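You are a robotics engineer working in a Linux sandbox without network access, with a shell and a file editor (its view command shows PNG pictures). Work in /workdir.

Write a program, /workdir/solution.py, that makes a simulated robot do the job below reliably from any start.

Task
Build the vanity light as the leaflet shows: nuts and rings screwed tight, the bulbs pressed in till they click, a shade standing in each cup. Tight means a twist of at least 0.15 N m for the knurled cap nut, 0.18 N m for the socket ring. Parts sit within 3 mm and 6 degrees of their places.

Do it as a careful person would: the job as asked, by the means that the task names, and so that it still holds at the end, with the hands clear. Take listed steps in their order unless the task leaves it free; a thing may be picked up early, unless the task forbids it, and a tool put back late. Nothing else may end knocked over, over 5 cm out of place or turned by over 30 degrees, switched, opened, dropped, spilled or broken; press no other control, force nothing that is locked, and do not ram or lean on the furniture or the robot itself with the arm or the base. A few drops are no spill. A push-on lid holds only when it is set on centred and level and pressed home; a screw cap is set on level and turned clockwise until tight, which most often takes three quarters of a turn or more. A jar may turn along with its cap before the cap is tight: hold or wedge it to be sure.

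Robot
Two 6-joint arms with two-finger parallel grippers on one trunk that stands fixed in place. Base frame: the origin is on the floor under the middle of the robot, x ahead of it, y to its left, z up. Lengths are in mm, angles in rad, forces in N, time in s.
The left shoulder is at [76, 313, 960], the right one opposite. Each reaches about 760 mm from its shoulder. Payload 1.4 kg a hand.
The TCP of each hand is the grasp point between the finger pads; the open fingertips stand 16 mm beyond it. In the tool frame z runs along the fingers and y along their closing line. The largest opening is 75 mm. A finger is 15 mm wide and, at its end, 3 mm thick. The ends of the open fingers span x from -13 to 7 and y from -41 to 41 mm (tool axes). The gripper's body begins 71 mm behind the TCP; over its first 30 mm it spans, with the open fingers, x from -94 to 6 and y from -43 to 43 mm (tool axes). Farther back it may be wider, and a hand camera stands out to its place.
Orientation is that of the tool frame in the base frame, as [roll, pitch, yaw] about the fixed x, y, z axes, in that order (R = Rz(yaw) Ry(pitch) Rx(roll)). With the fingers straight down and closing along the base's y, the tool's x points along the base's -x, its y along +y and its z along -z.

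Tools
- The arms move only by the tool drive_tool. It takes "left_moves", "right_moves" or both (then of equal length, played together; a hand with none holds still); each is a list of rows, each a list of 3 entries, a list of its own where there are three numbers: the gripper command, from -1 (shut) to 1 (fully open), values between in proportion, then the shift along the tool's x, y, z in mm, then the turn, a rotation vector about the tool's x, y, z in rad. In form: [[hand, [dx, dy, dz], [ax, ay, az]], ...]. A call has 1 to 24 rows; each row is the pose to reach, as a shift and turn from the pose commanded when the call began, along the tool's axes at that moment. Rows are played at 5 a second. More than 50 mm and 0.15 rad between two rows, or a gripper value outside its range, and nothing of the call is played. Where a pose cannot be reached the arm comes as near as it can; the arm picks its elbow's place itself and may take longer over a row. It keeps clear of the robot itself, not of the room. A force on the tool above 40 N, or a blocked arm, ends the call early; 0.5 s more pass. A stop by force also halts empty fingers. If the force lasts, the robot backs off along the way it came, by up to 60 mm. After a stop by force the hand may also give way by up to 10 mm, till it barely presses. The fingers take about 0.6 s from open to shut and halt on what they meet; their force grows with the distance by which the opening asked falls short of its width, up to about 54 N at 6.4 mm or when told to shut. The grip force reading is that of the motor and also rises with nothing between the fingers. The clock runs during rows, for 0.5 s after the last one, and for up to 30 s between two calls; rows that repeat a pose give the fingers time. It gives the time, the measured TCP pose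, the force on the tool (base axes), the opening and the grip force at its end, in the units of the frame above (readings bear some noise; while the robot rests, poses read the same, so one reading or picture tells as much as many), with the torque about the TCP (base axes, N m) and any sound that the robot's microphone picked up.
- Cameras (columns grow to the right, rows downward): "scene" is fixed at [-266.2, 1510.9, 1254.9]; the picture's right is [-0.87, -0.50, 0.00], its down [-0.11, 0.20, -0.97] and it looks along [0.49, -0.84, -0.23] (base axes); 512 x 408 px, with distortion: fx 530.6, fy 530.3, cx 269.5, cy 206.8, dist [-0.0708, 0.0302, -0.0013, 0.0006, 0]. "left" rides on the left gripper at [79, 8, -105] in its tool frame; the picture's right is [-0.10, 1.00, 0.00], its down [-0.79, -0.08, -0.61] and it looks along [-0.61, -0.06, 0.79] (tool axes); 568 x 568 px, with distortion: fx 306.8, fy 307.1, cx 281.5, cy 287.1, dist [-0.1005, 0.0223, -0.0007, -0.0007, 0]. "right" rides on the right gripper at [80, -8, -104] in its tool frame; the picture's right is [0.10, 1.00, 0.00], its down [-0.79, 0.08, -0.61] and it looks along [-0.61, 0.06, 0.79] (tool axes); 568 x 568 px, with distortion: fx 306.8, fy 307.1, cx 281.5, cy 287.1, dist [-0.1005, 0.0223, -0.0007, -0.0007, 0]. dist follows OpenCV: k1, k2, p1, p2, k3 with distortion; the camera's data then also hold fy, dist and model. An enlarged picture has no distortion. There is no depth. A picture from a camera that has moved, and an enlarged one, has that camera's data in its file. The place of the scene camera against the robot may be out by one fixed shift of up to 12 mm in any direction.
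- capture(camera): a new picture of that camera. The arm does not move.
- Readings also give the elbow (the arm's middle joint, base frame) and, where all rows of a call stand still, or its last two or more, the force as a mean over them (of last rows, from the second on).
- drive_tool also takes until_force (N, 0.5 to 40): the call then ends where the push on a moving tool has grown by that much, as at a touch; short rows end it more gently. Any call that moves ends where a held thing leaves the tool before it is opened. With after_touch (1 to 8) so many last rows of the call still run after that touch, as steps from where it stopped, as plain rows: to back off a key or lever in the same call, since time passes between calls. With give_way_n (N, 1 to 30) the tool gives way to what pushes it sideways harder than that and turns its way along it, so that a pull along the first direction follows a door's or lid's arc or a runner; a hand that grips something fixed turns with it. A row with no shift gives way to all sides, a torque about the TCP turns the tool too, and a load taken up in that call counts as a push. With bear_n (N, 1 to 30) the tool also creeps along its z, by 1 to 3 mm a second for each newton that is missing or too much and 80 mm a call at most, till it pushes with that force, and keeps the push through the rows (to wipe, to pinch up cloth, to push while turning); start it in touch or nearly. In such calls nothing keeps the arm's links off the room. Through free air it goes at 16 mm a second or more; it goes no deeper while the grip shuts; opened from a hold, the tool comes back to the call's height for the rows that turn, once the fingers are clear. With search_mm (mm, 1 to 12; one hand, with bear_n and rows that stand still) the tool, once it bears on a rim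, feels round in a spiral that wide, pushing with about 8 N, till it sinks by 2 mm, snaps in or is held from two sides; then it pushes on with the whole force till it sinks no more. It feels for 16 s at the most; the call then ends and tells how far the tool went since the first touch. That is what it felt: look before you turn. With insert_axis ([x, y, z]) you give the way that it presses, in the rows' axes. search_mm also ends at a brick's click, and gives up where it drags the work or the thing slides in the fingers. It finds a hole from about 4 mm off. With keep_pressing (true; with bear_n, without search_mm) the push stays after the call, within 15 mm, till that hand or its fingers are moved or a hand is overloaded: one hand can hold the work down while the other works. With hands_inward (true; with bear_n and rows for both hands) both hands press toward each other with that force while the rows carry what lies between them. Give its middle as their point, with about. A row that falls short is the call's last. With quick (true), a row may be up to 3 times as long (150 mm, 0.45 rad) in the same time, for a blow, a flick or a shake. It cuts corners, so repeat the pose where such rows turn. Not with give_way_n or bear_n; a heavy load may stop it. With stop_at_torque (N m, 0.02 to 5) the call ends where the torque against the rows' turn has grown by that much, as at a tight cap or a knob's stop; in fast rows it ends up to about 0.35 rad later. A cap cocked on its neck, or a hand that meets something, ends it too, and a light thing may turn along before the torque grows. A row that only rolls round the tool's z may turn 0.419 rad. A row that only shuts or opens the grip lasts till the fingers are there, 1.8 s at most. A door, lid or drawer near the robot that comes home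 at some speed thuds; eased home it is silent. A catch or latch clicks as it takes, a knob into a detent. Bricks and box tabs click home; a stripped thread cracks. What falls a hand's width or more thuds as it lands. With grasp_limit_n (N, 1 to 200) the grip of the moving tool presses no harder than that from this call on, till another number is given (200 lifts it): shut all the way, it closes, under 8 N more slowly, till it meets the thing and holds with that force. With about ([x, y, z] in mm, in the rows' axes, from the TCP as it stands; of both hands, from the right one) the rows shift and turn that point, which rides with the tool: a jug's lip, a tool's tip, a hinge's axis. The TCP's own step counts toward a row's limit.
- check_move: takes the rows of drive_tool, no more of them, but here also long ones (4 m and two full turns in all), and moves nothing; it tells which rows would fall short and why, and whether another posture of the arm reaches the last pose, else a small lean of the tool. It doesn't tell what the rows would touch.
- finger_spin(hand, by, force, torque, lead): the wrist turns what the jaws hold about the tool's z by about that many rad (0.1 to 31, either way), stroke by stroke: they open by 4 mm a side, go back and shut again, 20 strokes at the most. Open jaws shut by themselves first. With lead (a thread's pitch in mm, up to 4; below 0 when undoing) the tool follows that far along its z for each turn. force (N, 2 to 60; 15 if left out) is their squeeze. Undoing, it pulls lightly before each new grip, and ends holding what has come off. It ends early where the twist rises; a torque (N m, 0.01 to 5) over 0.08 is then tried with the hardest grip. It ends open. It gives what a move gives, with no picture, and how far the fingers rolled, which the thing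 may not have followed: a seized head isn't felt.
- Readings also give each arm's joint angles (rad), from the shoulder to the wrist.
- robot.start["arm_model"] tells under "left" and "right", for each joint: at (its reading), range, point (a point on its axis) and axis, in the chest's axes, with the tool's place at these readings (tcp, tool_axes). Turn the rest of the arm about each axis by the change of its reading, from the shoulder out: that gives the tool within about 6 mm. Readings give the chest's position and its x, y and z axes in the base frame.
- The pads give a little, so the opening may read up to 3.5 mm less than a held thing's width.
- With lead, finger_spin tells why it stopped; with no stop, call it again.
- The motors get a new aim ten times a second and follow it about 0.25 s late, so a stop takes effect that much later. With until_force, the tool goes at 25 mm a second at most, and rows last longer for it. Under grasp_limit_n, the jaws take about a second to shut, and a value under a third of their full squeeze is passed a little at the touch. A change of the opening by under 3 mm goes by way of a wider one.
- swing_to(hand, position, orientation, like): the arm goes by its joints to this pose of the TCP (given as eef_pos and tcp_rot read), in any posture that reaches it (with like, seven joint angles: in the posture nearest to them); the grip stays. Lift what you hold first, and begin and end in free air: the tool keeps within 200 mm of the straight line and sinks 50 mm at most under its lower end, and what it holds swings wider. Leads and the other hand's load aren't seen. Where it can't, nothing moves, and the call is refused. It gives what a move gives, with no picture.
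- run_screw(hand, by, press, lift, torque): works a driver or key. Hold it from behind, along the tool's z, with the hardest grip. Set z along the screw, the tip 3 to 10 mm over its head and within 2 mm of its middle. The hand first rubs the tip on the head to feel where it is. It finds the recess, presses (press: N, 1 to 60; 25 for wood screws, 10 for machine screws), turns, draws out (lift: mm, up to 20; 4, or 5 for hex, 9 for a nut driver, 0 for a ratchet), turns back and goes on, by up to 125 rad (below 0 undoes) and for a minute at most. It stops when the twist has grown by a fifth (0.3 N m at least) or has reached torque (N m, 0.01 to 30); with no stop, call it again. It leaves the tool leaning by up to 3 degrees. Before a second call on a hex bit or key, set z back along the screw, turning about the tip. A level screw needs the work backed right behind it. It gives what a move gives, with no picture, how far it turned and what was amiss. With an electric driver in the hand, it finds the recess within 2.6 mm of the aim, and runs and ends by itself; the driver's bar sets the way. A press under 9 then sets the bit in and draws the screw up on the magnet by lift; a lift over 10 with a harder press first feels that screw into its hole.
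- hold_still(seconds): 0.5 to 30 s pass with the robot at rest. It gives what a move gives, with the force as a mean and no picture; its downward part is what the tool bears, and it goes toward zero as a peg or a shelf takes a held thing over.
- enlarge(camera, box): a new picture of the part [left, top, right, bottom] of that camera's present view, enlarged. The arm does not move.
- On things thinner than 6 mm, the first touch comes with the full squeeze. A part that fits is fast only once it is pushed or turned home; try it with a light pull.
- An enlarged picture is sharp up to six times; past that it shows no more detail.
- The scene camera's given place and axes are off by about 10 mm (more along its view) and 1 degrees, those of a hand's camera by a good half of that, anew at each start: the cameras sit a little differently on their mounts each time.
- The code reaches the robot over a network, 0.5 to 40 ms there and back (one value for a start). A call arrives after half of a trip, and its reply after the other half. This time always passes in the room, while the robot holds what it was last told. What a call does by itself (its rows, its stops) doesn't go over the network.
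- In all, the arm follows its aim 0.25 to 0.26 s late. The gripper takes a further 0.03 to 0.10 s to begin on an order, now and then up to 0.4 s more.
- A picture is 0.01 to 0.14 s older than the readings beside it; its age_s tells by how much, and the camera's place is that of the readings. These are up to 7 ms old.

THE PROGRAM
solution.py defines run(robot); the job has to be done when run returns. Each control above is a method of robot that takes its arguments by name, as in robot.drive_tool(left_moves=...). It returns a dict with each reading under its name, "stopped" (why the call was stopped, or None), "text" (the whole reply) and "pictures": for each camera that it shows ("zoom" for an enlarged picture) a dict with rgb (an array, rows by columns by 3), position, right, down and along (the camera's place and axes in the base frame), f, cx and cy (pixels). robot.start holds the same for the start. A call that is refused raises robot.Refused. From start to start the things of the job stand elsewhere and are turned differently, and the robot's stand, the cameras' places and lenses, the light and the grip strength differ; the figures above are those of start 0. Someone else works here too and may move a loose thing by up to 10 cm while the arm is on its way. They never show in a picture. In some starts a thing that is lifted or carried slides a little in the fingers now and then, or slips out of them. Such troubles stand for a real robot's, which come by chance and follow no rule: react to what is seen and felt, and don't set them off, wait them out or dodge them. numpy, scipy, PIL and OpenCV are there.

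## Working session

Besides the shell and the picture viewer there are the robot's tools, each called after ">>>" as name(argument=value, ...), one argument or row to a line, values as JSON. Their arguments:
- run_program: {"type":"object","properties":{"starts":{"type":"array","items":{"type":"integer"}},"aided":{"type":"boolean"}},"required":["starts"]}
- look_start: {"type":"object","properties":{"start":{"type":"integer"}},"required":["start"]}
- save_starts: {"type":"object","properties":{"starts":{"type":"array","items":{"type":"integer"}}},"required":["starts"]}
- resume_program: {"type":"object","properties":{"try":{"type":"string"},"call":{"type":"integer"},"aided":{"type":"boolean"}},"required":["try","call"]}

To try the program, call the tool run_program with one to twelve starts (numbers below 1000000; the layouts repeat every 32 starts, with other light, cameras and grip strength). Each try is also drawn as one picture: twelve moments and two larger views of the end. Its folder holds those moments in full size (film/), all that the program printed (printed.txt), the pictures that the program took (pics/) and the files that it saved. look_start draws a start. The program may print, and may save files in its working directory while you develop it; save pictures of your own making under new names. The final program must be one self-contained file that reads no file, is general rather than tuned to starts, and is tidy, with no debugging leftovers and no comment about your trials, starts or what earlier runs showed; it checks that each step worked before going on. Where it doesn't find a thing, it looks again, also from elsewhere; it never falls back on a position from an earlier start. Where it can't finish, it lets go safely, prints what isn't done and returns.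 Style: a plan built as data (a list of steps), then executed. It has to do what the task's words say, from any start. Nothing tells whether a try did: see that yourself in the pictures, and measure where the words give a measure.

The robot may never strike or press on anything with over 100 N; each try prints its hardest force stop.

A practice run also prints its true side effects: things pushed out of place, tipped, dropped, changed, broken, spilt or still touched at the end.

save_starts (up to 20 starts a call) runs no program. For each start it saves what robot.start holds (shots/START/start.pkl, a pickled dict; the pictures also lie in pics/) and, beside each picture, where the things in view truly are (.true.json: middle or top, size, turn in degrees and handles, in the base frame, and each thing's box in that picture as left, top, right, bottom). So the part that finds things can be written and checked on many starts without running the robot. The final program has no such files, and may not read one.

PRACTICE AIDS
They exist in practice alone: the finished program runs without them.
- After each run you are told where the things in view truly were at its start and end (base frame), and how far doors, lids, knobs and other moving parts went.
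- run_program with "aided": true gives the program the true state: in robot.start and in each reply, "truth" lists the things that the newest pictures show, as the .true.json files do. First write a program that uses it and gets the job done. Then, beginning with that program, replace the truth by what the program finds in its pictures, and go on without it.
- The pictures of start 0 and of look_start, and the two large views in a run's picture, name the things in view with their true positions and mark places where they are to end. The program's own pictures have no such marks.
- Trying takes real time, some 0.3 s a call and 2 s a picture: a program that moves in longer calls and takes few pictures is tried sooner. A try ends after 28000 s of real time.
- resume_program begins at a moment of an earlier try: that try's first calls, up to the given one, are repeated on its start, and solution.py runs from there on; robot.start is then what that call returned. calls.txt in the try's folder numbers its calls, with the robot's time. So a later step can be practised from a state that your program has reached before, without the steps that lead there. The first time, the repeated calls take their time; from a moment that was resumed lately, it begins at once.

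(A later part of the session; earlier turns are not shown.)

>>> run_program(
  starts=[2,0,5,1],
  aided=true,
)

```text
start 2: the program ran to its end; ended at 832 s after 332 calls; force stops 0; side effects: none; picture: runs/023_start2/film.png
truly, at the start (base frame, mm): cover bar middle [311.0, -72.0, 744.0], turned -90.0 degrees; stem sleeve middle [464.0, 122.0, 750.0], turned -61.0 degrees; shade cup middle [336.0, 181.0, 748.0], turned -73.0 degrees; opal shade middle [354.0, -361.0, 782.0], turned 110.0 degrees; stem sleeve middle [423.0, 180.0, 750.0], turned 51.0 degrees; shade cup middle [490.0, 229.0, 748.0], turned 176.0 degrees; opal shade middle [405.0, -282.0, 782.0], turned 171.0 degrees; stem sleeve middle [397.0, -34.0, 750.0], turned -32.0 degrees; shade cup middle [557.0, 145.0, 748.0], turned -96.0 degrees; opal shade middle [692.0, -353.0, 782.0], turned 151.0 degrees; knurled cap nut middle [379.0, 59.0, 749.0], turned 126.0 degrees; knurled cap nut middle [510.0, -293.0, 749.0], turned 124.0 degrees; socket ring middle [455.0, -187.0, 753.0], turned 102.0 degrees; capsule bulb middle [344.0, -298.0, 766.0], turned -115.0 degrees; socket ring middle [390.0, -199.0, 753.0], turned -172.0 degrees; capsule bulb middle [297.0, -300.0, 766.0], turned -137.0 degrees
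truly, at the end (base frame, mm): cover bar middle [541.0, -80.0, 774.0], turned -90.0 degrees; stem sleeve middle [464.0, 122.0, 750.0], turned -61.0 degrees; shade cup middle [336.0, 181.0, 748.0], turned -73.0 degrees; opal shade middle [354.0, -361.0, 782.0], turned 110.0 degrees; stem sleeve middle [423.0, 180.0, 750.0], turned 51.0 degrees; shade cup middle [490.0, 229.0, 748.0], turned 176.0 degrees; opal shade middle [405.0, -282.0, 782.0], turned 171.0 degrees; stem sleeve middle [397.0, -34.0, 750.0], turned -32.0 degrees; shade cup middle [557.0, 145.0, 748.0], turned -96.0 degrees; knurled cap nut middle [540.0, -135.0, 788.0], turned 62.0 degrees; knurled cap nut middle [540.0, -25.0, 788.0], turned 144.0 degrees; socket ring middle [455.0, -187.0, 753.0], turned 102.0 degrees; capsule bulb middle [344.0, -298.0, 766.0], turned -115.0 degrees; socket ring middle [390.0, -199.0, 753.0], turned -172.0 degrees; capsule bulb middle [297.0, -300.0, 766.0], turned -137.0 degrees; socket ring middle [450.0, 43.0, 753.0], turned -22.0 degrees
put on the nut at +55 mm: the nut did not go on

start 0: the program ran to its end; ended at 459 s after 252 calls; force stops 0; side effects: light cover is still touched; picture: runs/023_start0/film.png
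truly, at the start (base frame, mm): cover bar middle [380.0, 45.0, 744.0], turned -90.0 degrees; stem sleeve middle [364.0, 270.0, 750.0], turned -100.0 degrees; shade cup middle [435.0, 274.0, 748.0], turned -89.0 degrees; opal shade middle [520.0, -196.0, 782.0], turned -145.0 degrees; stem sleeve middle [461.0, 131.0, 750.0], turned -12.0 degrees; shade cup middle [561.0, 300.0, 748.0], turned 107.0 degrees; opal shade middle [383.0, -212.0, 782.0], turned 157.0 degrees; stem sleeve middle [522.0, 231.0, 750.0], turned 3.0 degrees; shade cup middle [727.0, 310.0, 748.0], turned -179.0 degrees; opal shade middle [490.0, -286.0, 782.0], turned 73.0 degrees; knurled cap nut middle [447.0, 49.0, 749.0], turned -113.0 degrees; knurled cap nut middle [394.0, -282.0, 749.0], turned -144.0 degrees; socket ring middle [608.0, -263.0, 753.0], turned 114.0 degrees; capsule bulb middle [548.0, -29.0, 766.0], turned -46.0 degrees; socket ring middle [487.0, -93.0, 753.0], turned -99.0 degrees; capsule bulb middle [474.0, -24.0, 766.0], turned 168.0 degrees
truly, at the end (base frame, mm): cover bar middle [595.0, 18.0, 837.0], turned -91.0 degrees; stem sleeve middle [364.0, 270.0, 750.0], turned -100.0 degrees; shade cup middle [435.0, 274.0, 748.0], turned -89.0 degrees; opal shade middle [520.0, -196.0, 782.0], turned -145.0 degrees; stem sleeve middle [461.0, 131.0, 750.0], turned -12.0 degrees; shade cup middle [561.0, 300.0, 748.0], turned 107.0 degrees; opal shade middle [383.0, -212.0, 782.0], turned 157.0 degrees; stem sleeve middle [522.0, 231.0, 750.0], turned 3.0 degrees; shade cup middle [727.0, 310.0, 748.0], turned -179.0 degrees; opal shade middle [490.0, -286.0, 782.0], turned 73.0 degrees; knurled cap nut middle [447.0, 49.0, 749.0], turned -113.0 degrees; knurled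 cap nut middle [394.0, -282.0, 749.0], turned -144.0 degrees; socket ring middle [608.0, -263.0, 753.0], turned 114.0 degrees; capsule bulb middle [548.0, -29.0, 766.0], turned -46.0 degrees; socket ring middle [487.0, -93.0, 753.0], turned -99.0 degrees; capsule bulb middle [474.0, -24.0, 766.0], turned 168.0 degrees
put on the bar at +0 mm: the bar is stuck on its way down
put on the bar at +0 mm: the bar is stuck on its way down
put on the bar at +0 mm: the bar did not go on

start 5: the program ran to its end; ended at 568 s after 331 calls; force stops 0; side effects: none; picture: runs/023_start5/film.png
truly, at the start (base frame, mm): cover bar middle [328.0, -30.0, 744.0], turned -90.0 degrees; stem sleeve middle [340.0, 243.0, 750.0], turned 60.0 degrees; shade cup middle [407.0, 77.0, 748.0], turned 93.0 degrees; opal shade middle [372.0, -275.0, 782.0], turned 19.0 degrees; stem sleeve middle [398.0, 3.0, 750.0], turned 137.0 degrees; shade cup middle [466.0, 178.0, 748.0], turned -87.0 degrees; opal shade middle [504.0, -279.0, 782.0], turned 21.0 degrees; stem sleeve middle [527.0, 251.0, 750.0], turned -5.0 degrees; shade cup middle [741.0, 267.0, 748.0], turned -19.0 degrees; opal shade middle [585.0, -287.0, 782.0], turned 158.0 degrees; knurled cap nut middle [404.0, 179.0, 749.0], turned -76.0 degrees; knurled cap nut middle [694.0, -311.0, 749.0], turned -24.0 degrees; socket ring middle [461.0, -186.0, 753.0], turned -155.0 degrees; capsule bulb middle [495.0, -133.0, 766.0], turned 144.0 degrees; socket ring middle [413.0, -124.0, 753.0], turned 53.0 degrees; capsule bulb middle [492.0, -43.0, 766.0], turned 60.0 degrees
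truly, at the end (base frame, mm): cover bar middle [540.0, -30.0, 774.0], turned -90.0 degrees; stem sleeve middle [540.0, -30.0, 789.0], turned 31.0 degrees; shade cup middle [407.0, 77.0, 748.0], turned 93.0 degrees; opal shade middle [372.0, -275.0, 782.0], turned 19.0 degrees; stem sleeve middle [398.0, 3.0, 750.0], turned 137.0 degrees; shade cup middle [466.0, 178.0, 748.0], turned -87.0 degrees; opal shade middle [504.0, -279.0, 782.0], turned 21.0 degrees; stem sleeve middle [527.0, 251.0, 750.0], turned -5.0 degrees; shade cup middle [541.0, -30.0, 807.0], turned -18.0 degrees; opal shade middle [585.0, -287.0, 782.0], turned 158.0 degrees; knurled cap nut middle [404.0, 179.0, 749.0], turned -76.0 degrees; socket ring middle [461.0, -186.0, 753.0], turned -155.0 degrees; capsule bulb middle [495.0, -133.0, 766.0], turned 144.0 degrees; socket ring middle [540.0, -30.0, 820.0], turned 64.0 degrees; capsule bulb middle [492.0, -43.0, 766.0], turned 60.0 degrees; socket ring middle [305.0, -156.0, 753.0], turned -78.0 degrees
put on the ring at +0 mm: the ring did not go on
put on the ring at +0 mm: the ring does not sit in its place
put on the ring at +0 mm: the ring does not sit in its place

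start 1: the program ran to its end; ended at 138 s after 70 calls; force stops 0; side effects: light cover is still touched; picture: runs/023_start1/film.png
truly, at the start (base frame, mm): cover bar middle [272.0, 16.0, 744.0], turned -90.0 degrees; stem sleeve middle [303.0, 248.0, 750.0], turned -79.0 degrees; shade cup middle [349.0, 80.0, 748.0], turned 5.0 degrees; opal shade middle [266.0, -196.0, 782.0], turned -173.0 degrees; stem sleeve middle [354.0, 321.0, 750.0], turned 68.0 degrees; shade cup middle [432.0, 359.0, 748.0], turned 128.0 degrees; opal shade middle [471.0, -213.0, 782.0], turned -65.0 degrees; stem sleeve middle [512.0, 359.0, 750.0], turned 170.0 degrees; shade cup middle [621.0, 361.0, 748.0], turned 26.0 degrees; opal shade middle [708.0, -204.0, 782.0], turned -106.0 degrees; knurled cap nut middle [362.0, 203.0, 749.0], turned 1.0 degrees; knurled cap nut middle [346.0, -48.0, 749.0], turned -6.0 degrees; socket ring middle [433.0, 41.0, 753.0], turned -122.0 degrees; capsule bulb middle [237.0, 226.0, 766.0], turned 110.0 degrees; socket ring middle [411.0, -35.0, 753.0], turned 119.0 degrees; capsule bulb middle [247.0, 287.0, 766.0], turned -65.0 degrees
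truly, at the end (base frame, mm): cover bar middle [220.0, 26.0, 767.0], turned -89.0 degrees; stem sleeve middle [303.0, 248.0, 750.0], turned -79.0 degrees; shade cup middle [349.0, 80.0, 748.0], turned 5.0 degrees; opal shade middle [266.0, -196.0, 782.0], turned -173.0 degrees; stem sleeve middle [354.0, 321.0, 750.0], turned 68.0 degrees; shade cup middle [432.0, 359.0, 748.0], turned 128.0 degrees; opal shade middle [471.0, -213.0, 782.0], turned -65.0 degrees; stem sleeve middle [512.0, 359.0, 750.0], turned 170.0 degrees; shade cup middle [621.0, 361.0, 748.0], turned 26.0 degrees; knurled cap nut middle [362.0, 203.0, 749.0], turned 1.0 degrees; knurled cap nut middle [346.0, -48.0, 749.0], turned -6.0 degrees; socket ring middle [433.0, 41.0, 753.0], turned -122.0 degrees; capsule bulb middle [237.0, 226.0, 766.0], turned 110.0 degrees; socket ring middle [411.0, -35.0, 753.0], turned 119.0 degrees; capsule bulb middle [247.0, 287.0, 766.0], turned -65.0 degrees; socket ring middle [366.0, -215.0, 753.0], turned -77.0 degrees
put on the bar at +0 mm: the bar is stuck on its way down
put on the bar at +0 mm: the left arm was stopped: out of reach
put on the bar at +0 mm: the left arm was stopped: out of reach
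```

```bash
cd /workdir; W=170 dev/lg 23 2 124 400 ' (mv|see|grip) |CHECK|back ' | awk '/turned/{n++; if(n%6!=1 && $6<0.12) next} {print}' | head -100
```

```text
 125 296.4 >> turned 24.48 -0.02 21.70 33.10 -2.04 [1.12 0.8 -0.06] 
 137 344.3 >> turned 33.12 0.02 22.00 34.10 -1.52 [0.86 0.89 -0.37] 
 145 376.2 >> turned 38.88 0.24 22.00 33.00 -1.52 [3.92 0.13 -1.33] 
 146 381.0 tighten right 0.08
 148 382.9 >> tighten 0.09 
 149 383.8 >> tighten 0.36 
 152 388.8 check_seat right nut(541,-31,778) 
 153 388.8 >> seat [-0.3 0.28 0.58] TRUE [0 55] foot 39 tilt 0 yaw 144 BEL [0.8 55.3] 38.6
 153 388.8 STEP 3 put on the nut at +55 mm
 153 388.8 fetch nut 55.0
 153 388.8 >> choice right 0.23 25.78 [-2.82 -3.36 20.45] 
 153 388.8 pick right nut(380,53,740) 
 154 391.4 check_around right 
 160 396.7 >> grasp [-0.68 0.61 -2.2 -0.03 -0.06 0.17] 
 166 402.8 enter right 
 170 412.2 > sweep -1.80 -3.36 [-2.59 -2.82 -0.41] [-6.6 -1.3 3.9]
 171 415.2 > sweep 1.20 -0.90 [-0.07 -2.61 -0.42] [-4.3 -1.4 3.7]
 172 418.1 > sweep 4.20 0.11 [0.97 -2.55 -0.23] [-7.2 -1.7 5.1]
 173 421.0 > sweep 7.20 6.41 [7.03 -0.79 0.25] [-2.9 -1.0 2.9]
 174 424.0 >> pressed 1.80 [7.73 -0.19 -1.34 0.36 -1.44 -0.29] 
 175 424.0 >> entered [7.62 0.13 -0.81 0.5 -1.56 -0.27] [0.84 0.36 -0.41] TRUE [6 -55] foot 50 tilt 3 yaw 95 BEL [6.9 -54.9] 48.7
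 180 434.4 > sweep -2.50 -2.81 [-1.7 -3.77 0.28] [-3.3 -0.3 2.3]
 181 437.3 > sweep 0.50 -2.33 [-1.24 -3.61 0.31] [-6.1 -1.5 3.5]
 182 440.3 > sweep 3.50 2.36 [3.45 -2.82 0.35] [-4.2 -1.2 4.2]
 183 443.2 > sweep 6.50 4.15 [5.13 -2.23 0.44] [-5.6 -1.0 3.8]
 184 446.1 >> pressed 2.50 [5.46 -1.69 -1.11 0.14 -0.91 -0.34] 
 185 446.1 >> entered [5.7 -0.85 -0.34 0.3 -1.07 -0.26] [0.83 0.35 -0.43] TRUE [4 -56] foot 50 tilt 2 yaw 95 BEL [5.1 -55.9] 49.2
 190 456.5 > sweep -3.50 -4.09 [-2.87 -4.27 0.51] [-4.3 -0.4 3.2]
 191 459.4 > sweep -0.50 -0.30 [1.03 -4.01 0.44] [-3.5 -0.6 3.0]
 192 462.4 > sweep 2.50 2.90 [4.35 -3.81 0.71] [-1.7 -0.2 3.2]
 193 465.3 > sweep 5.50 3.70 [5.12 -3.61 0.82] [-5.7 -1.9 4.2]
 194 468.3 >> pressed 3.50 [5.5 -3.08 -1.2 0.01 -0.68 -0.34] 
 195 468.3 >> entered [5.23 -2.51 -1.08 0.13 -0.69 -0.28] [0.83 0.35 -0.44] TRUE [4 -58] foot 50 tilt 2 yaw 95 BEL [4.7 -57.5] 48.4
 200 478.6 > sweep -4.50 -4.28 [-3.24 -3.79 0.13] [-6.4 -1.0 3.7]
 201 481.6 > sweep -1.50 -1.64 [-0.48 -3.72 0.15] [-3.1 0.0 3.0]
 202 484.5 > sweep 1.50 1.22 [2.61 -3.93 0.22] [-1.9 -1.1 2.9]
 203 487.4 > sweep 4.50 3.02 [4.49 -3.86 0.22] [-5.7 -1.5 3.4]
 204 490.4 > sweep 7.50 6.32 [7.42 -2.22 0.17] [-4.2 -0.2 3.3]
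 205 493.3 >> pressed 4.50 [8.72 -1.85 -0.86 0.24 -1.31 -0.33] 
 206 493.3 >> entered [8.9 -1.22 -0.14 0.29 -1.3 -0.26] [0.83 0.35 -0.42] TRUE [7 -57] foot 50 tilt 2 yaw 95 BEL [8.2 -56.3] 49.4
 207 495.2 TROUBLE in enter the nut did not go on
 207 495.2 PRINT put on the nut at +55 mm: the nut did not go on
 207 495.2 withdraw right
 208 497.5 set_down right
 214 508.4 let_go right 40.0
 217 515.7 withdraw left
 218 516.5 take_stock 
 255 574.9 >> missing [] 
 255 574.9 scene ['base(540,-86,740)' 'bar(540,-86,769)' 'nut(540,-31,778)' 'shade(403,-287,739)' 'shade(351,-366,739)' 'shade(689,-361,739)' 'cup(492,223,740)' 'cup(558,
 255 574.9 fetch nut 55.0
 255 574.9 >> choice right 0.30 25.78 [-2.82 -3.36 20.45] 
 255 574.9 pick right nut(357,39,740) 
 256 582.8 check_around right 
 262 588.3 >> grasp [0.82 -0.35 0.1 0.01 -0.13 -0.18] 
 268 594.5 enter right 
 272 603.8 > sweep -1.80 -2.11 [-1.6 -1.8 -0.16] [-3.8 -1.5 3.7]
 273 606.8 > sweep 1.20 0.05 [0.51 -1.3 -4.36] [-3.3 -0.9 4.7]
 274 609.7 >> pressed 1.80 [0.92 -0.33 -5.8 0.03 0.17 -0.14] 
 275 609.7 >> entered [1.16 0.33 -6.14 0.21 0.53 -0.14] [0.87 0.21 -0.44] TRUE [0 -55] foot 45 tilt 0 yaw 84 BEL [0.8 -54.7] 43.4
 275 609.7 lower right 
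 275 609.7 >> lowered 0.00 [0.67 1.01 -1.24] TRUE [0 -55] foot 45 tilt 0 yaw 84 BEL [0.8 -54.7] 43.4
 275 609.7 let_go right 16.9
 277 612.5 check_seat right nut(539,-142,784) 
 278 612.5 >> seat [0.37 0.65 0.86] TRUE [0 -55] foot 45 tilt 0 yaw 84 BEL [0.3 -54.7] 45.5
 278 612.5 STEP 4 screw tight the nut at +55 mm
 280 616.5 >> start [-0.23 0.12 45.01] TRUE [0 -55] foot 45 tilt 0 yaw 84 BEL [-0.3 -54.8] 45.0
 282 622.3 >> stroke right 1.92 0.04 [-0.25 -0 -0.97] 
 286 640.7 >> turned 3.84 0.02 21.80 33.70 -1.51 [0.53 1 -2.39] 
 298 696.6 >> turned 15.36 0.01 21.50 33.00 -1.50 [0.24 0.92 -0.74] 
 310 752.8 >> turned 26.88 -0.01 21.70 33.10 -1.06 [0.56 0.8 -1.18] 
 322 809.4 >> turned 38.40 0.13 21.70 30.90 -1.15 [0.21 1.15 0.37] 
 324 818.6 >> turned 40.32 0.14 22.00 34.30 -1.26 [0.19 1.68 -0.47] 
 325 823.8 tighten right 0.04
 327 825.7 >> tighten 0.13 
 328 826.6 >> tighten 0.42 
 331 832.1 check_seat right nut(539,-142,778) 
 332 832.1 >> seat [-0.05 0.16 1.4 ] TRUE [0 -55] foot 39 tilt 0 yaw 62 BEL [-0.3 -54.9] 39.4
```

```bash
cd /workdir; W=190 dev/lg 23 5 66 240 ' (mv|see|grip) |CHECK|back |check_|fetch|lower |let_go|enter '
```

```text
 78 143.3 >> missing [] 
 78 143.3 scene ['base(538,-26,739)' 'bar(326,-28,739)' 'shade(504,-275,740)' 'shade(372,-273,739)' 'shade(586,-283,740)' 'cup(462,181,739)' 'cup(405,79,739)' 'sleeve(396,5,739)' 'ring(412,-
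 78 143.3 STEP 0 put on the bar at +0 mm
 78 143.3 >> choice right 4.31 34.38 [45.34 -0 19.66] 
 78 143.3 pick right bar(326,-28,739) 
 85 158.1 >> grasp [0.27 0.51 0.07 0.02 -0.19 0.34] 
 94 172.9 > sweep -1.80 -1.34 [-0.1 -3.79 -5.8 ] [-6.1 0.6 -1.2]
 95 175.8 >> pressed 1.80 [-0.48 -2.41 -9.55 -0.59 0.66 -0.12] 
 96 175.8 >> entered [-0.78 -1.91 -9.76 -0.3 0.7 -0.05] [-0.07 0.94 -0.32] TRUE [-1 -1] foot 81 tilt 1 yaw -90 BEL [-0.6 -1.9] 81.6
 97 178.8 >> lowered 0.00 [-1.71 -0.52 1.84] TRUE [0 0] foot 30 tilt 0 yaw -90 BEL [-0.5 1.7] 30.9
 100 182.3 >> seat [0.18 0.62 0.67] TRUE [0 0] foot 30 tilt 0 yaw -90 BEL [0.7 -0.2] 29.8
 100 182.3 STEP 5 put on the sleeve at +0 mm
 100 182.3 >> choice right 0.53 42.97 [-3.09 -5.36 19.98] 
 100 182.3 pick right sleeve(334,244,739) 
 107 191.8 >> grasp [0.36 -2.28 -2.28 -0.22 0.21 -0.22] 
 117 207.5 > sweep -1.80 -0.63 [0.47 -2.12 1.2 ] [-5.4 -2.8 4.7]
 118 210.4 > sweep 1.20 -1.41 [0.68 -4.04 -6.39] [-1.3 -0.2 0.9]
 119 213.3 >> pressed 1.80 [-0.39 -1.6 -10.72 -0.5 0.87 -0.12] 
 120 213.3 >> entered [-0.78 -0.47 -10.77 -0.4 0.85 -0.01] [0.81 0.56 -0.16] TRUE [-1 0] foot 81 tilt 1 yaw 31 BEL [-0.5 -0.4] 80.6
 121 216.1 >> lowered 0.00 [-1.12 0.76 0.78] TRUE [0 0] foot 39 tilt 1 yaw 31 BEL [-0.5 1.2] 38.8
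 124 219.4 >> seat [-0.53 -0.65 0.92] TRUE [0 0] foot 39 tilt 0 yaw 31 BEL [-0.8 -0.3] 38.9
 124 219.4 STEP 8 put on the cup at +0 mm
 124 219.4 >> choice left 1.30 60.16 [-6.44 3.72 17.03] 
 124 219.4 pick left cup(736,271,740) 
 132 234.2 >> grasp [-0.97 -1.58 -4.54 -0.12 0.13 -0.29] 
 142 251.5 > sweep -1.80 -2.67 [-4.14 -1.18 -6.75] [-1.3 0.6 3.1]
 143 254.4 >> pressed 1.80 [-3.21 -0.62 -10.02 0.3 0.83 -0.31] 
 144 254.4 >> entered [-2.9 -0.78 -10.13 0.09 0.25 -0.31] [0.83 -0.54 0.11] TRUE [-1 1] foot 81 tilt 1 yaw -18 BEL [-2.8 -0.8] 81.3
 145 256.4 >> lowered 0.00 [0.92 0.65 1.96] TRUE [1 0] foot 59 tilt 1 yaw -18 BEL [1 0.6] 59.7
 148 259.4 >> seat [-0.05 0.11 0.67] TRUE [1 0] foot 59 tilt 0 yaw -18 BEL [0 0.1] 58.4
 148 259.4 STEP 11 put on the ring at +0 mm
 148 259.4 >> choice left 0.86 51.57 [-2.36 6.47 30.93] 
 148 259.4 pick left ring(289,-320,739) 
 155 269.0 >> grasp [-1.2 0.9 -4.88 0.48 0.23 0.08] 
 165 285.2 > sweep -1.80 -0.53 [-1.62 -1.35 1.55] [-4.3 2.8 5.4]
 166 288.1 > sweep 1.20 2.62 [1.03 -3.06 1.63] [-4.0 3.4 4.4]
 167 291.0 >> pressed 1.80 [2.52 -3.39 -0.05 -0.24 -0.51 -0.5 ] 
 168 291.0 >> entered [3.02 -3.4 1.51 0.01 0.03 -0.47] [0.83 -0.55 0.02] TRUE [4 -4] foot 92 tilt 0 yaw -50 BEL [3.1 -3.4] 92.9
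 173 301.4 > sweep -2.50 0.76 [-0.82 -2.43 2.22] [-1.3 2.8 3.8]
 174 304.4 > sweep 0.50 3.10 [0.91 -4.05 2.2 ] [-2.8 2.7 3.8]
 175 307.4 >> pressed 2.50 [2.28 -4.74 0.01 -0.37 -0.61 -0.53] 
 176 307.4 >> entered [3 -3.76 0.74 0.07 0.13 -0.39] [0.83 -0.55 0.04] TRUE [5 -5] foot 92 tilt 0 yaw -50 BEL [3.1 -3.8] 92.1
 181 317.9 > sweep -3.50 0.18 [-1.37 -2.22 2.11] [-4.3 2.5 3.5]
 182 320.8 > sweep -0.50 1.57 [-0.34 -3.16 1.75] [-4.5 4.1 3.9]
 183 323.7 > sweep 2.50 4.67 [2.19 -4.95 2.06] [-3.6 2.1 4.8]
 184 326.6 >> pressed 3.50 [3.78 -5.77 -0.05 -0.32 -0.91 -0.55] 
 185 326.6 >> entered [4.45 -4.09 0.19 0.29 0 -0.34] [0.83 -0.55 0.06] TRUE [6 -5] foot 92 tilt 0 yaw -49 BEL [4.5 -4.2] 91.6
 190 337.1 > sweep -4.50 -1.16 [-2.39 -1.33 0.77] [-2.6 3.1 2.5]
 191 340.0 > sweep -1.50 0.01 [-1.3 -1.82 0.5 ] [-2.5 2.9 5.0]
 192 342.9 > sweep 1.50 2.72 [0.09 -4.52 1 ] [-2.9 2.5 3.6]
 193 345.8 > sweep 4.50 6.23 [3.03 -6.44 0.94] [-2.3 3.3 4.3]
 194 348.7 >> pressed 4.50 [4.9 -6.59 -0.83 0.42 0.23 0.22] 
 195 348.7 >> entered [5.92 -4.77 -0.26 0.94 0.86 0.45] [0.84 -0.54 0.09] TRUE [8 -6] foot 92 tilt 1 yaw -48 BEL [6.2 -5 ] 91.1
 196 350.5 PRINT put on the ring at +0 mm: the ring did not go on
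 196 350.5 withdraw left
 197 352.1 set_down left
 205 368.6 withdraw right
 206 369.7 take_stock 
```

```bash
cd /workdir; W=190 dev/lg 23 1 40 70 ' (see|grip) |CHECK|back |check_|fetch|lower |let_go|enter ' | grep -v ' mv ' ; W=230 dev/lg 23 1 58 70 'see|TRUE|PRINT' | grep -E ' mv |TEXT'; echo; W=190 dev/lg 23 0 40 260 ' (mv|see|grip) |CHECK|back |check_|fetch|lower |let_go|enter |scene|missing|withdraw|take_stock' | head -42
```

```text
 40 62.6 >> missing [] 
 40 62.6 scene ['base(486,67,740)' 'bar(268,14,740)' 'shade(465,-214,740)' 'shade(261,-197,740)' 'cup(430,357,739)' 'cup(345,78,739)' 'cup(620,359,739)' 'shade(702,-207,740)' 'ring(429,38,73
 40 62.6 STEP 0 put on the bar at +0 mm
 40 62.6 >> choice left 1.46 22.92 [-4.04 0 19.96] 
 40 62.6 pick left bar(268,14,740) 
 48 91.3 >> grasp [-0.48 -1.26 0.8 -0.14 -0.15 -0.37] 
 57 106.6 > sweep -1.80 -0.28 [-1.28 -2.06 -3.25] [-4.5 2.2 -1.7]
 58 109.5 >> pressed 1.80 [-1.71 -2 -9.1 0.32 0.78 -0.09] 
 59 109.5 >> entered [-1.16 -1.39 -9.81 0.38 0.69 -0.03] [-0.06 -0.86 -0.5 ] TRUE [-1 -1] foot 81 tilt 1 yaw -90 BEL [-1 -1.4] 81.6
 60 112.5 >> lowered 0.00 [2.68 -0.71 48.65] TRUE [0 -1] foot 81 tilt 0 yaw -90 BEL [-0.7 -2.5] 77.8
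 61 115.5 >> lowered 0.00 [3.51 -1.17 48.88] TRUE [0 -1] foot 81 tilt 1 yaw -90 BEL [-1.1 -3.3] 78.0
 62 118.4 >> lowered 0.00 [3.4 -1.21 48.49] TRUE [0 -1] foot 81 tilt 1 yaw -90 BEL [-1.1 -3.3] 77.6
 63 121.3 >> lowered 0.00 [3.31 -1.16 48.04] TRUE [0 -1] foot 80 tilt 2 yaw -90 BEL [-0.9 -3.2] 77.1
 63 121.3 PRINT put on the bar at +0 mm: the bar is stuck on its way down
 63 121.3 withdraw left
 64 125.5 set_down left
 68 130.5 TEXT drive_tool None left hand out of reach approached as far as the arm can: row 1 (row 1: the arm would meet the robot's body; short by 5.0 mm and 0.017 rad)
 68 130.5 TROUBLE in follow the left arm was stopped: out of reach
 68 130.5 PRINT put on the bar at +0 mm: the left arm was stopped: out of reach
 68 130.5 withdraw left
 69 135.4 set_down left
 70 137.9 TEXT drive_tool None left hand out of reach approached as far as the arm can: row 9 (row 9: the arm would meet the robot's body; short by 4.0 mm and 0.0 rad)
 70 137.9 TROUBLE in follow the left arm was stopped: out of reach
 70 137.9 PRINT put on the bar at +0 mm: the left arm was stopped: out of reach
 60 112.5 mv l 10 at [486 71 837] asked [2 54 119 -187 -1 -2] err [7 -84 -43 107 -27 -1] [-0.7 -1.9 48.4] lag [-2 95 50 -126 11 -10] F [-1.2 2.5 21.0] w 55.20
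 64 125.5 mv l 14 at [516 59 1004] asked [7 57 -753 506 -1 -7] err [5 56 -117 64 -5 -5] [1.4 1.4 1.4] lag [-0 -94 92 -60 -12 -7] F [0.4 0.0 -2.5] w 55.20
 65 129.4 mv l 14 at [218 29 781] asked [-577 -669 2045 -1389 185 579] err [2 4 11 -4 -1 0] [-2.1 4.1 -3.4] lag [-6 10 -3 -20 9 11] F [0.4 -0.1 0.5] w 55.20
 68 130.5 TEXT drive_tool None left hand out of reach approached as far as the arm can: row 1 (row 1: the arm would meet the robot's body; short by 5.0 mm and 0.017 rad)
 69 135.4 mv l 21 at [222 27 1053] asked [20 -279 -867 1150 -6 -19] err [3 4 14 -12 -2 -2] [1.1 -0.5 -4.8] lag [2 10 -40 19 -11 -9] F [-3.2 3.7 -5.8] w 55.20
 70 137.9 TEXT drive_tool None left hand out of reach approached as far as the arm can: row 9 (row 9: the arm would meet the robot's body; short by 4.0 mm and 0.0 rad)

 40 61.3 STEP 0 put on the bar at +0 mm
 40 61.3 >> choice left 13.40 -0.00 [-1 0 18.5] 
 40 61.3 pick left bar(374,42,740) 
 48 91.3 >> grasp [1.66 1.85 0.19 0.16 -0.1 0.29] 
 51 94.5 set_down left 
 58 102.7 >> choice right 6.51 22.92 [24.04 -1.79 11.75] 
 58 102.7 pick right bar(320,70,740) 
 67 120.5 >> grasp [-0.85 0.24 -0.49 0.29 -0.13 0.14] 
 76 136.4 > sweep -1.80 3.10 [5.13 -2.73 2.88] [3.5 0.9 0.9]
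 77 139.4 >> pressed 1.80 [7.48 -0.9 1.55 -0.13 -0.32 -0.64] 
 78 139.4 >> entered [7.48 -0.91 1.53 -0.16 -0.19 -0.65] [0.1 0.87 -0.49] TRUE [6 -2] foot 92 tilt 0 yaw -90 BEL [7.5 -0.9] 92.9
 83 150.1 > sweep -2.50 0.37 [1.96 -2.77 -5.89] [-9.5 -5.5 -1.8]
 84 153.0 >> pressed 2.50 [0.68 -1.21 -9.39 -0.44 0.67 -0.14] 
 85 153.0 >> entered [-0.71 -0.59 -10.57 -0.15 0.96 -0.04] [0.09 0.86 -0.5 ] TRUE [0 -1] foot 81 tilt 1 yaw -90 BEL [-0.6 -0.6] 80.8
 86 156.1 >> lowered 2.00 [-1.85 0.43 49.4 ] TRUE [1 -1] foot 81 tilt 1 yaw -90 BEL [0.4 1.9] 78.5
 87 159.2 >> lowered 2.00 [-1.02 0.76 49.17] TRUE [1 -1] foot 81 tilt 1 yaw -90 BEL [0.7 1 ] 78.3
 88 162.1 >> lowered 2.00 [-0.18 1 48.77] TRUE [1 -1] foot 81 tilt 0 yaw -90 BEL [1 0.2] 77.9
 89 165.1 >> lowered 2.00 [0.03 1.3 47.83] TRUE [1 -1] foot 81 tilt 0 yaw -90 BEL [1.4 -0 ] 76.9
 89 165.1 PRINT put on the bar at +0 mm: the bar is stuck on its way down
 90 169.2 set_down right
 137 246.3 >> choice right 6.48 22.92 [24.04 -1.79 11.75] 
 137 246.3 pick right bar(319,70,740) 
 145 262.1 >> grasp [-0.08 1.42 0.95 0.51 -0.19 0.36] 
 154 278.2 > sweep -1.80 -0.37 [0.95 -2.56 -8.36] [-3.2 -0.6 -0.1]
 155 281.2 >> pressed 1.80 [1.16 -0.61 -9.77 -0.27 1.07 -0.22] 
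 156 281.2 >> entered [0.09 -0.35 -10.61 -0.24 1.47 -0.12] [0.09 0.87 -0.49] TRUE [0 -1] foot 81 tilt 2 yaw -90 BEL [0.2 -0.3] 80.8
 157 284.1 >> lowered 6.00 [-1.39 0.57 49.39] TRUE [1 -1] foot 81 tilt 0 yaw -90 BEL [0.5 1.4] 78.5
 158 287.0 >> lowered 6.00 [-1.13 -1.32 15.96] TRUE [-1 -1] foot 44 tilt 2 yaw -90 BEL [-1.2 1.2] 45.1
 159 290.0 >> lowered 6.00 [-0.8 -1.68 15.31] TRUE [-1 -1] foot 44 tilt 2 yaw -90 BEL [-1.6 0.8] 44.4
 160 292.9 >> lowered 6.00 [-0.44 -1.69 14.36] TRUE [-1 -1] foot 43 tilt 2 yaw -90 BEL [-1.6 0.5] 43.5
 160 292.9 PRINT put on the bar at +0 mm: the bar is stuck on its way down
 161 297.5 set_down right
 207 370.2 >> choice right 6.52 22.92 [24.04 -1.79 11.75] 
 207 370.2 pick right bar(323,70,740) 
 214 382.7 >> grasp [0.52 -1.63 0.75 -0.05 0.01 -0.29] 
 223 399.0 > sweep -1.80 2.65 [4.89 -3.2 2.15] [0.1 0.3 1.1]
 224 402.0 >> pressed 1.80 [6.38 -0.94 0.79 0.11 -0.81 -0.7 ] 
 225 402.0 >> entered [6.36 -0.97 0.77 -0.1 -0.63 -0.72] [0.1 0.87 -0.49] TRUE [5 -2] foot 92 tilt 0 yaw -91 BEL [6.3 -0.9] 92.2
 230 412.6 > sweep -2.50 1.85 [4.03 -3.31 2.16] [0.6 0.3 1.6]
 231 415.6 > sweep 0.50 2.69 [4.82 -3 1.98] [-9.4 -5.2 -0.3]
 232 418.5 >> pressed 2.50 [6.26 -0.86 0.73 0.05 -0.81 -0.69] 
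 233 418.5 >> entered [6.26 -0.86 0.69 -0.12 -0.73 -0.71] [0.1 0.87 -0.48] TRUE [5 -1] foot 92 tilt 1 yaw -91 BEL [6.2 -0.8] 92.1
```

```bash
cd /workdir; W=190 dev/lg 23 5 240 340 ' (mv|see|grip) |CHECK|back |check_|fetch|lower |let_go|enter |sweep|scene'; grep -h TROUBLE runs/023_start5/log.txt | head -3;  grep -h take_stock runs/023_start5/log.txt | head -3; W=150 dev/lg 23 5 36 42
```

```text
 243 428.3 >> missing [] 
 243 428.3 >> choice left 0.52 42.97 [-4.74 3.98 31.98] 
 243 428.3 pick left ring(410,-122,739) 
 251 445.5 >> grasp [0.12 0.34 -0.98 -0.14 -0.21 0.01] 
 262 463.2 >> pressed 1.80 [-2.24 0.16 -10.02 -0.06 -0.04 -0.45] 
 263 463.2 >> entered [-2.28 0.24 -10.42 0.46 0.74 -0.46] [0.82 -0.55 -0.16] TRUE [-1 0] foot 82 tilt 1 yaw 64 BEL [-2 0.1] 81.0
 264 464.8 >> lowered 0.00 [0.23 0.24 0.3 ] TRUE [0 0] foot 71 tilt 1 yaw 64 BEL [0.3 0.2] 70.3
 267 467.6 >> seat [-0.38 1.58 -2.76] TRUE [0 0] foot 67 tilt 0 yaw 64 BEL [-0.6 1.4] 67.2
 267 467.6 PRINT put on the ring at +0 mm: the ring does not sit in its place
 267 467.6 withdraw left
 270 474.3 withdraw right
 271 475.0 take_stock 
 308 533.9 >> missing [] 
 308 533.9 >> choice right 0.45 42.97 [-5.81 -2.12 31.98] 
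 308 533.9 pick right ring(537,-27,807) 
 315 546.6 >> grasp [-0.7 -0.54 -1.31 -0.01 0.07 -0.11] 
 326 563.2 >> pressed 1.80 [-1.34 -1.41 -8.25 -0.39 0.74 -0.17] 
 327 563.2 >> entered [-1.43 -1.42 -8.25 -0.42 0.81 -0.17] [0.81 0.55 -0.19] TRUE [0 0] foot 83 tilt 1 yaw 64 BEL [-1.2 -1.3] 83.2
 328 565.0 >> lowered 0.00 [-1.24 1.71 0.75] TRUE [0 0] foot 71 tilt 0 yaw 64 BEL [-1.5 1.4] 70.8
 331 567.8 >> seat [-0.95 -0.86 -3.11] TRUE [0 0] foot 67 tilt 0 yaw 64 BEL [-0.7 -1 ] 66.9
 331 567.8 PRINT put on the ring at +0 mm: the ring does not sit in its place
 196  350.5 TROUBLE in enter the ring did not go on
 267  467.6 TROUBLE in check_seat the ring does not sit in its place
 331  567.8 TROUBLE in check_seat the ring does not sit in its place
   0    0.0 take_stock 
 206  369.7 take_stock 
 271  475.0 take_stock 
 36 53.9 see r wide bas0.76
 37 57.7 mv r 14 at [441 -345 972] asked [-190 -17 -28 450 304 1482] err [0 -2 -5 7 -2 -1] [-0.7 -0.2 2 ] lag [-5 -25 -14 8 13 12] F [-0.6 1.0 -2.7] w
 38 57.7 see r wide bas0.64
 39 60.1 mv r 7 at [495 -242 947] asked [263 186 -180 -172 -147 -870] err [4 -1 4 -13 -3 2] [2.1 1.4 -0.3] lag [1 22 -23 -2 -8 -13] F [-4.6 -0.5 -1.8]
 40 60.1 see r wide bas0.77
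 40 60.1 >> missing ['cup'] 
 41 84.1 mv r 10 at [298 -450 1023] asked [-676 -563 457 151 -37 -25] err [-1 -10 -0 6 -6 -2] [-2.3 0.2 2.5] lag [-4 -17 13 9 -5 -9] F [4.4 -0.6 1.8] 
 42 88.2 mv l 16 at [331 -15 1042] asked [-1388 388 -534 -59 185 784] err [-4 5 -2 -3 -2 3] [-0.7 -2.5 -1.1] lag [-0 16 -17 -12 13 8] F [-4.7 5.2 -2.5
```

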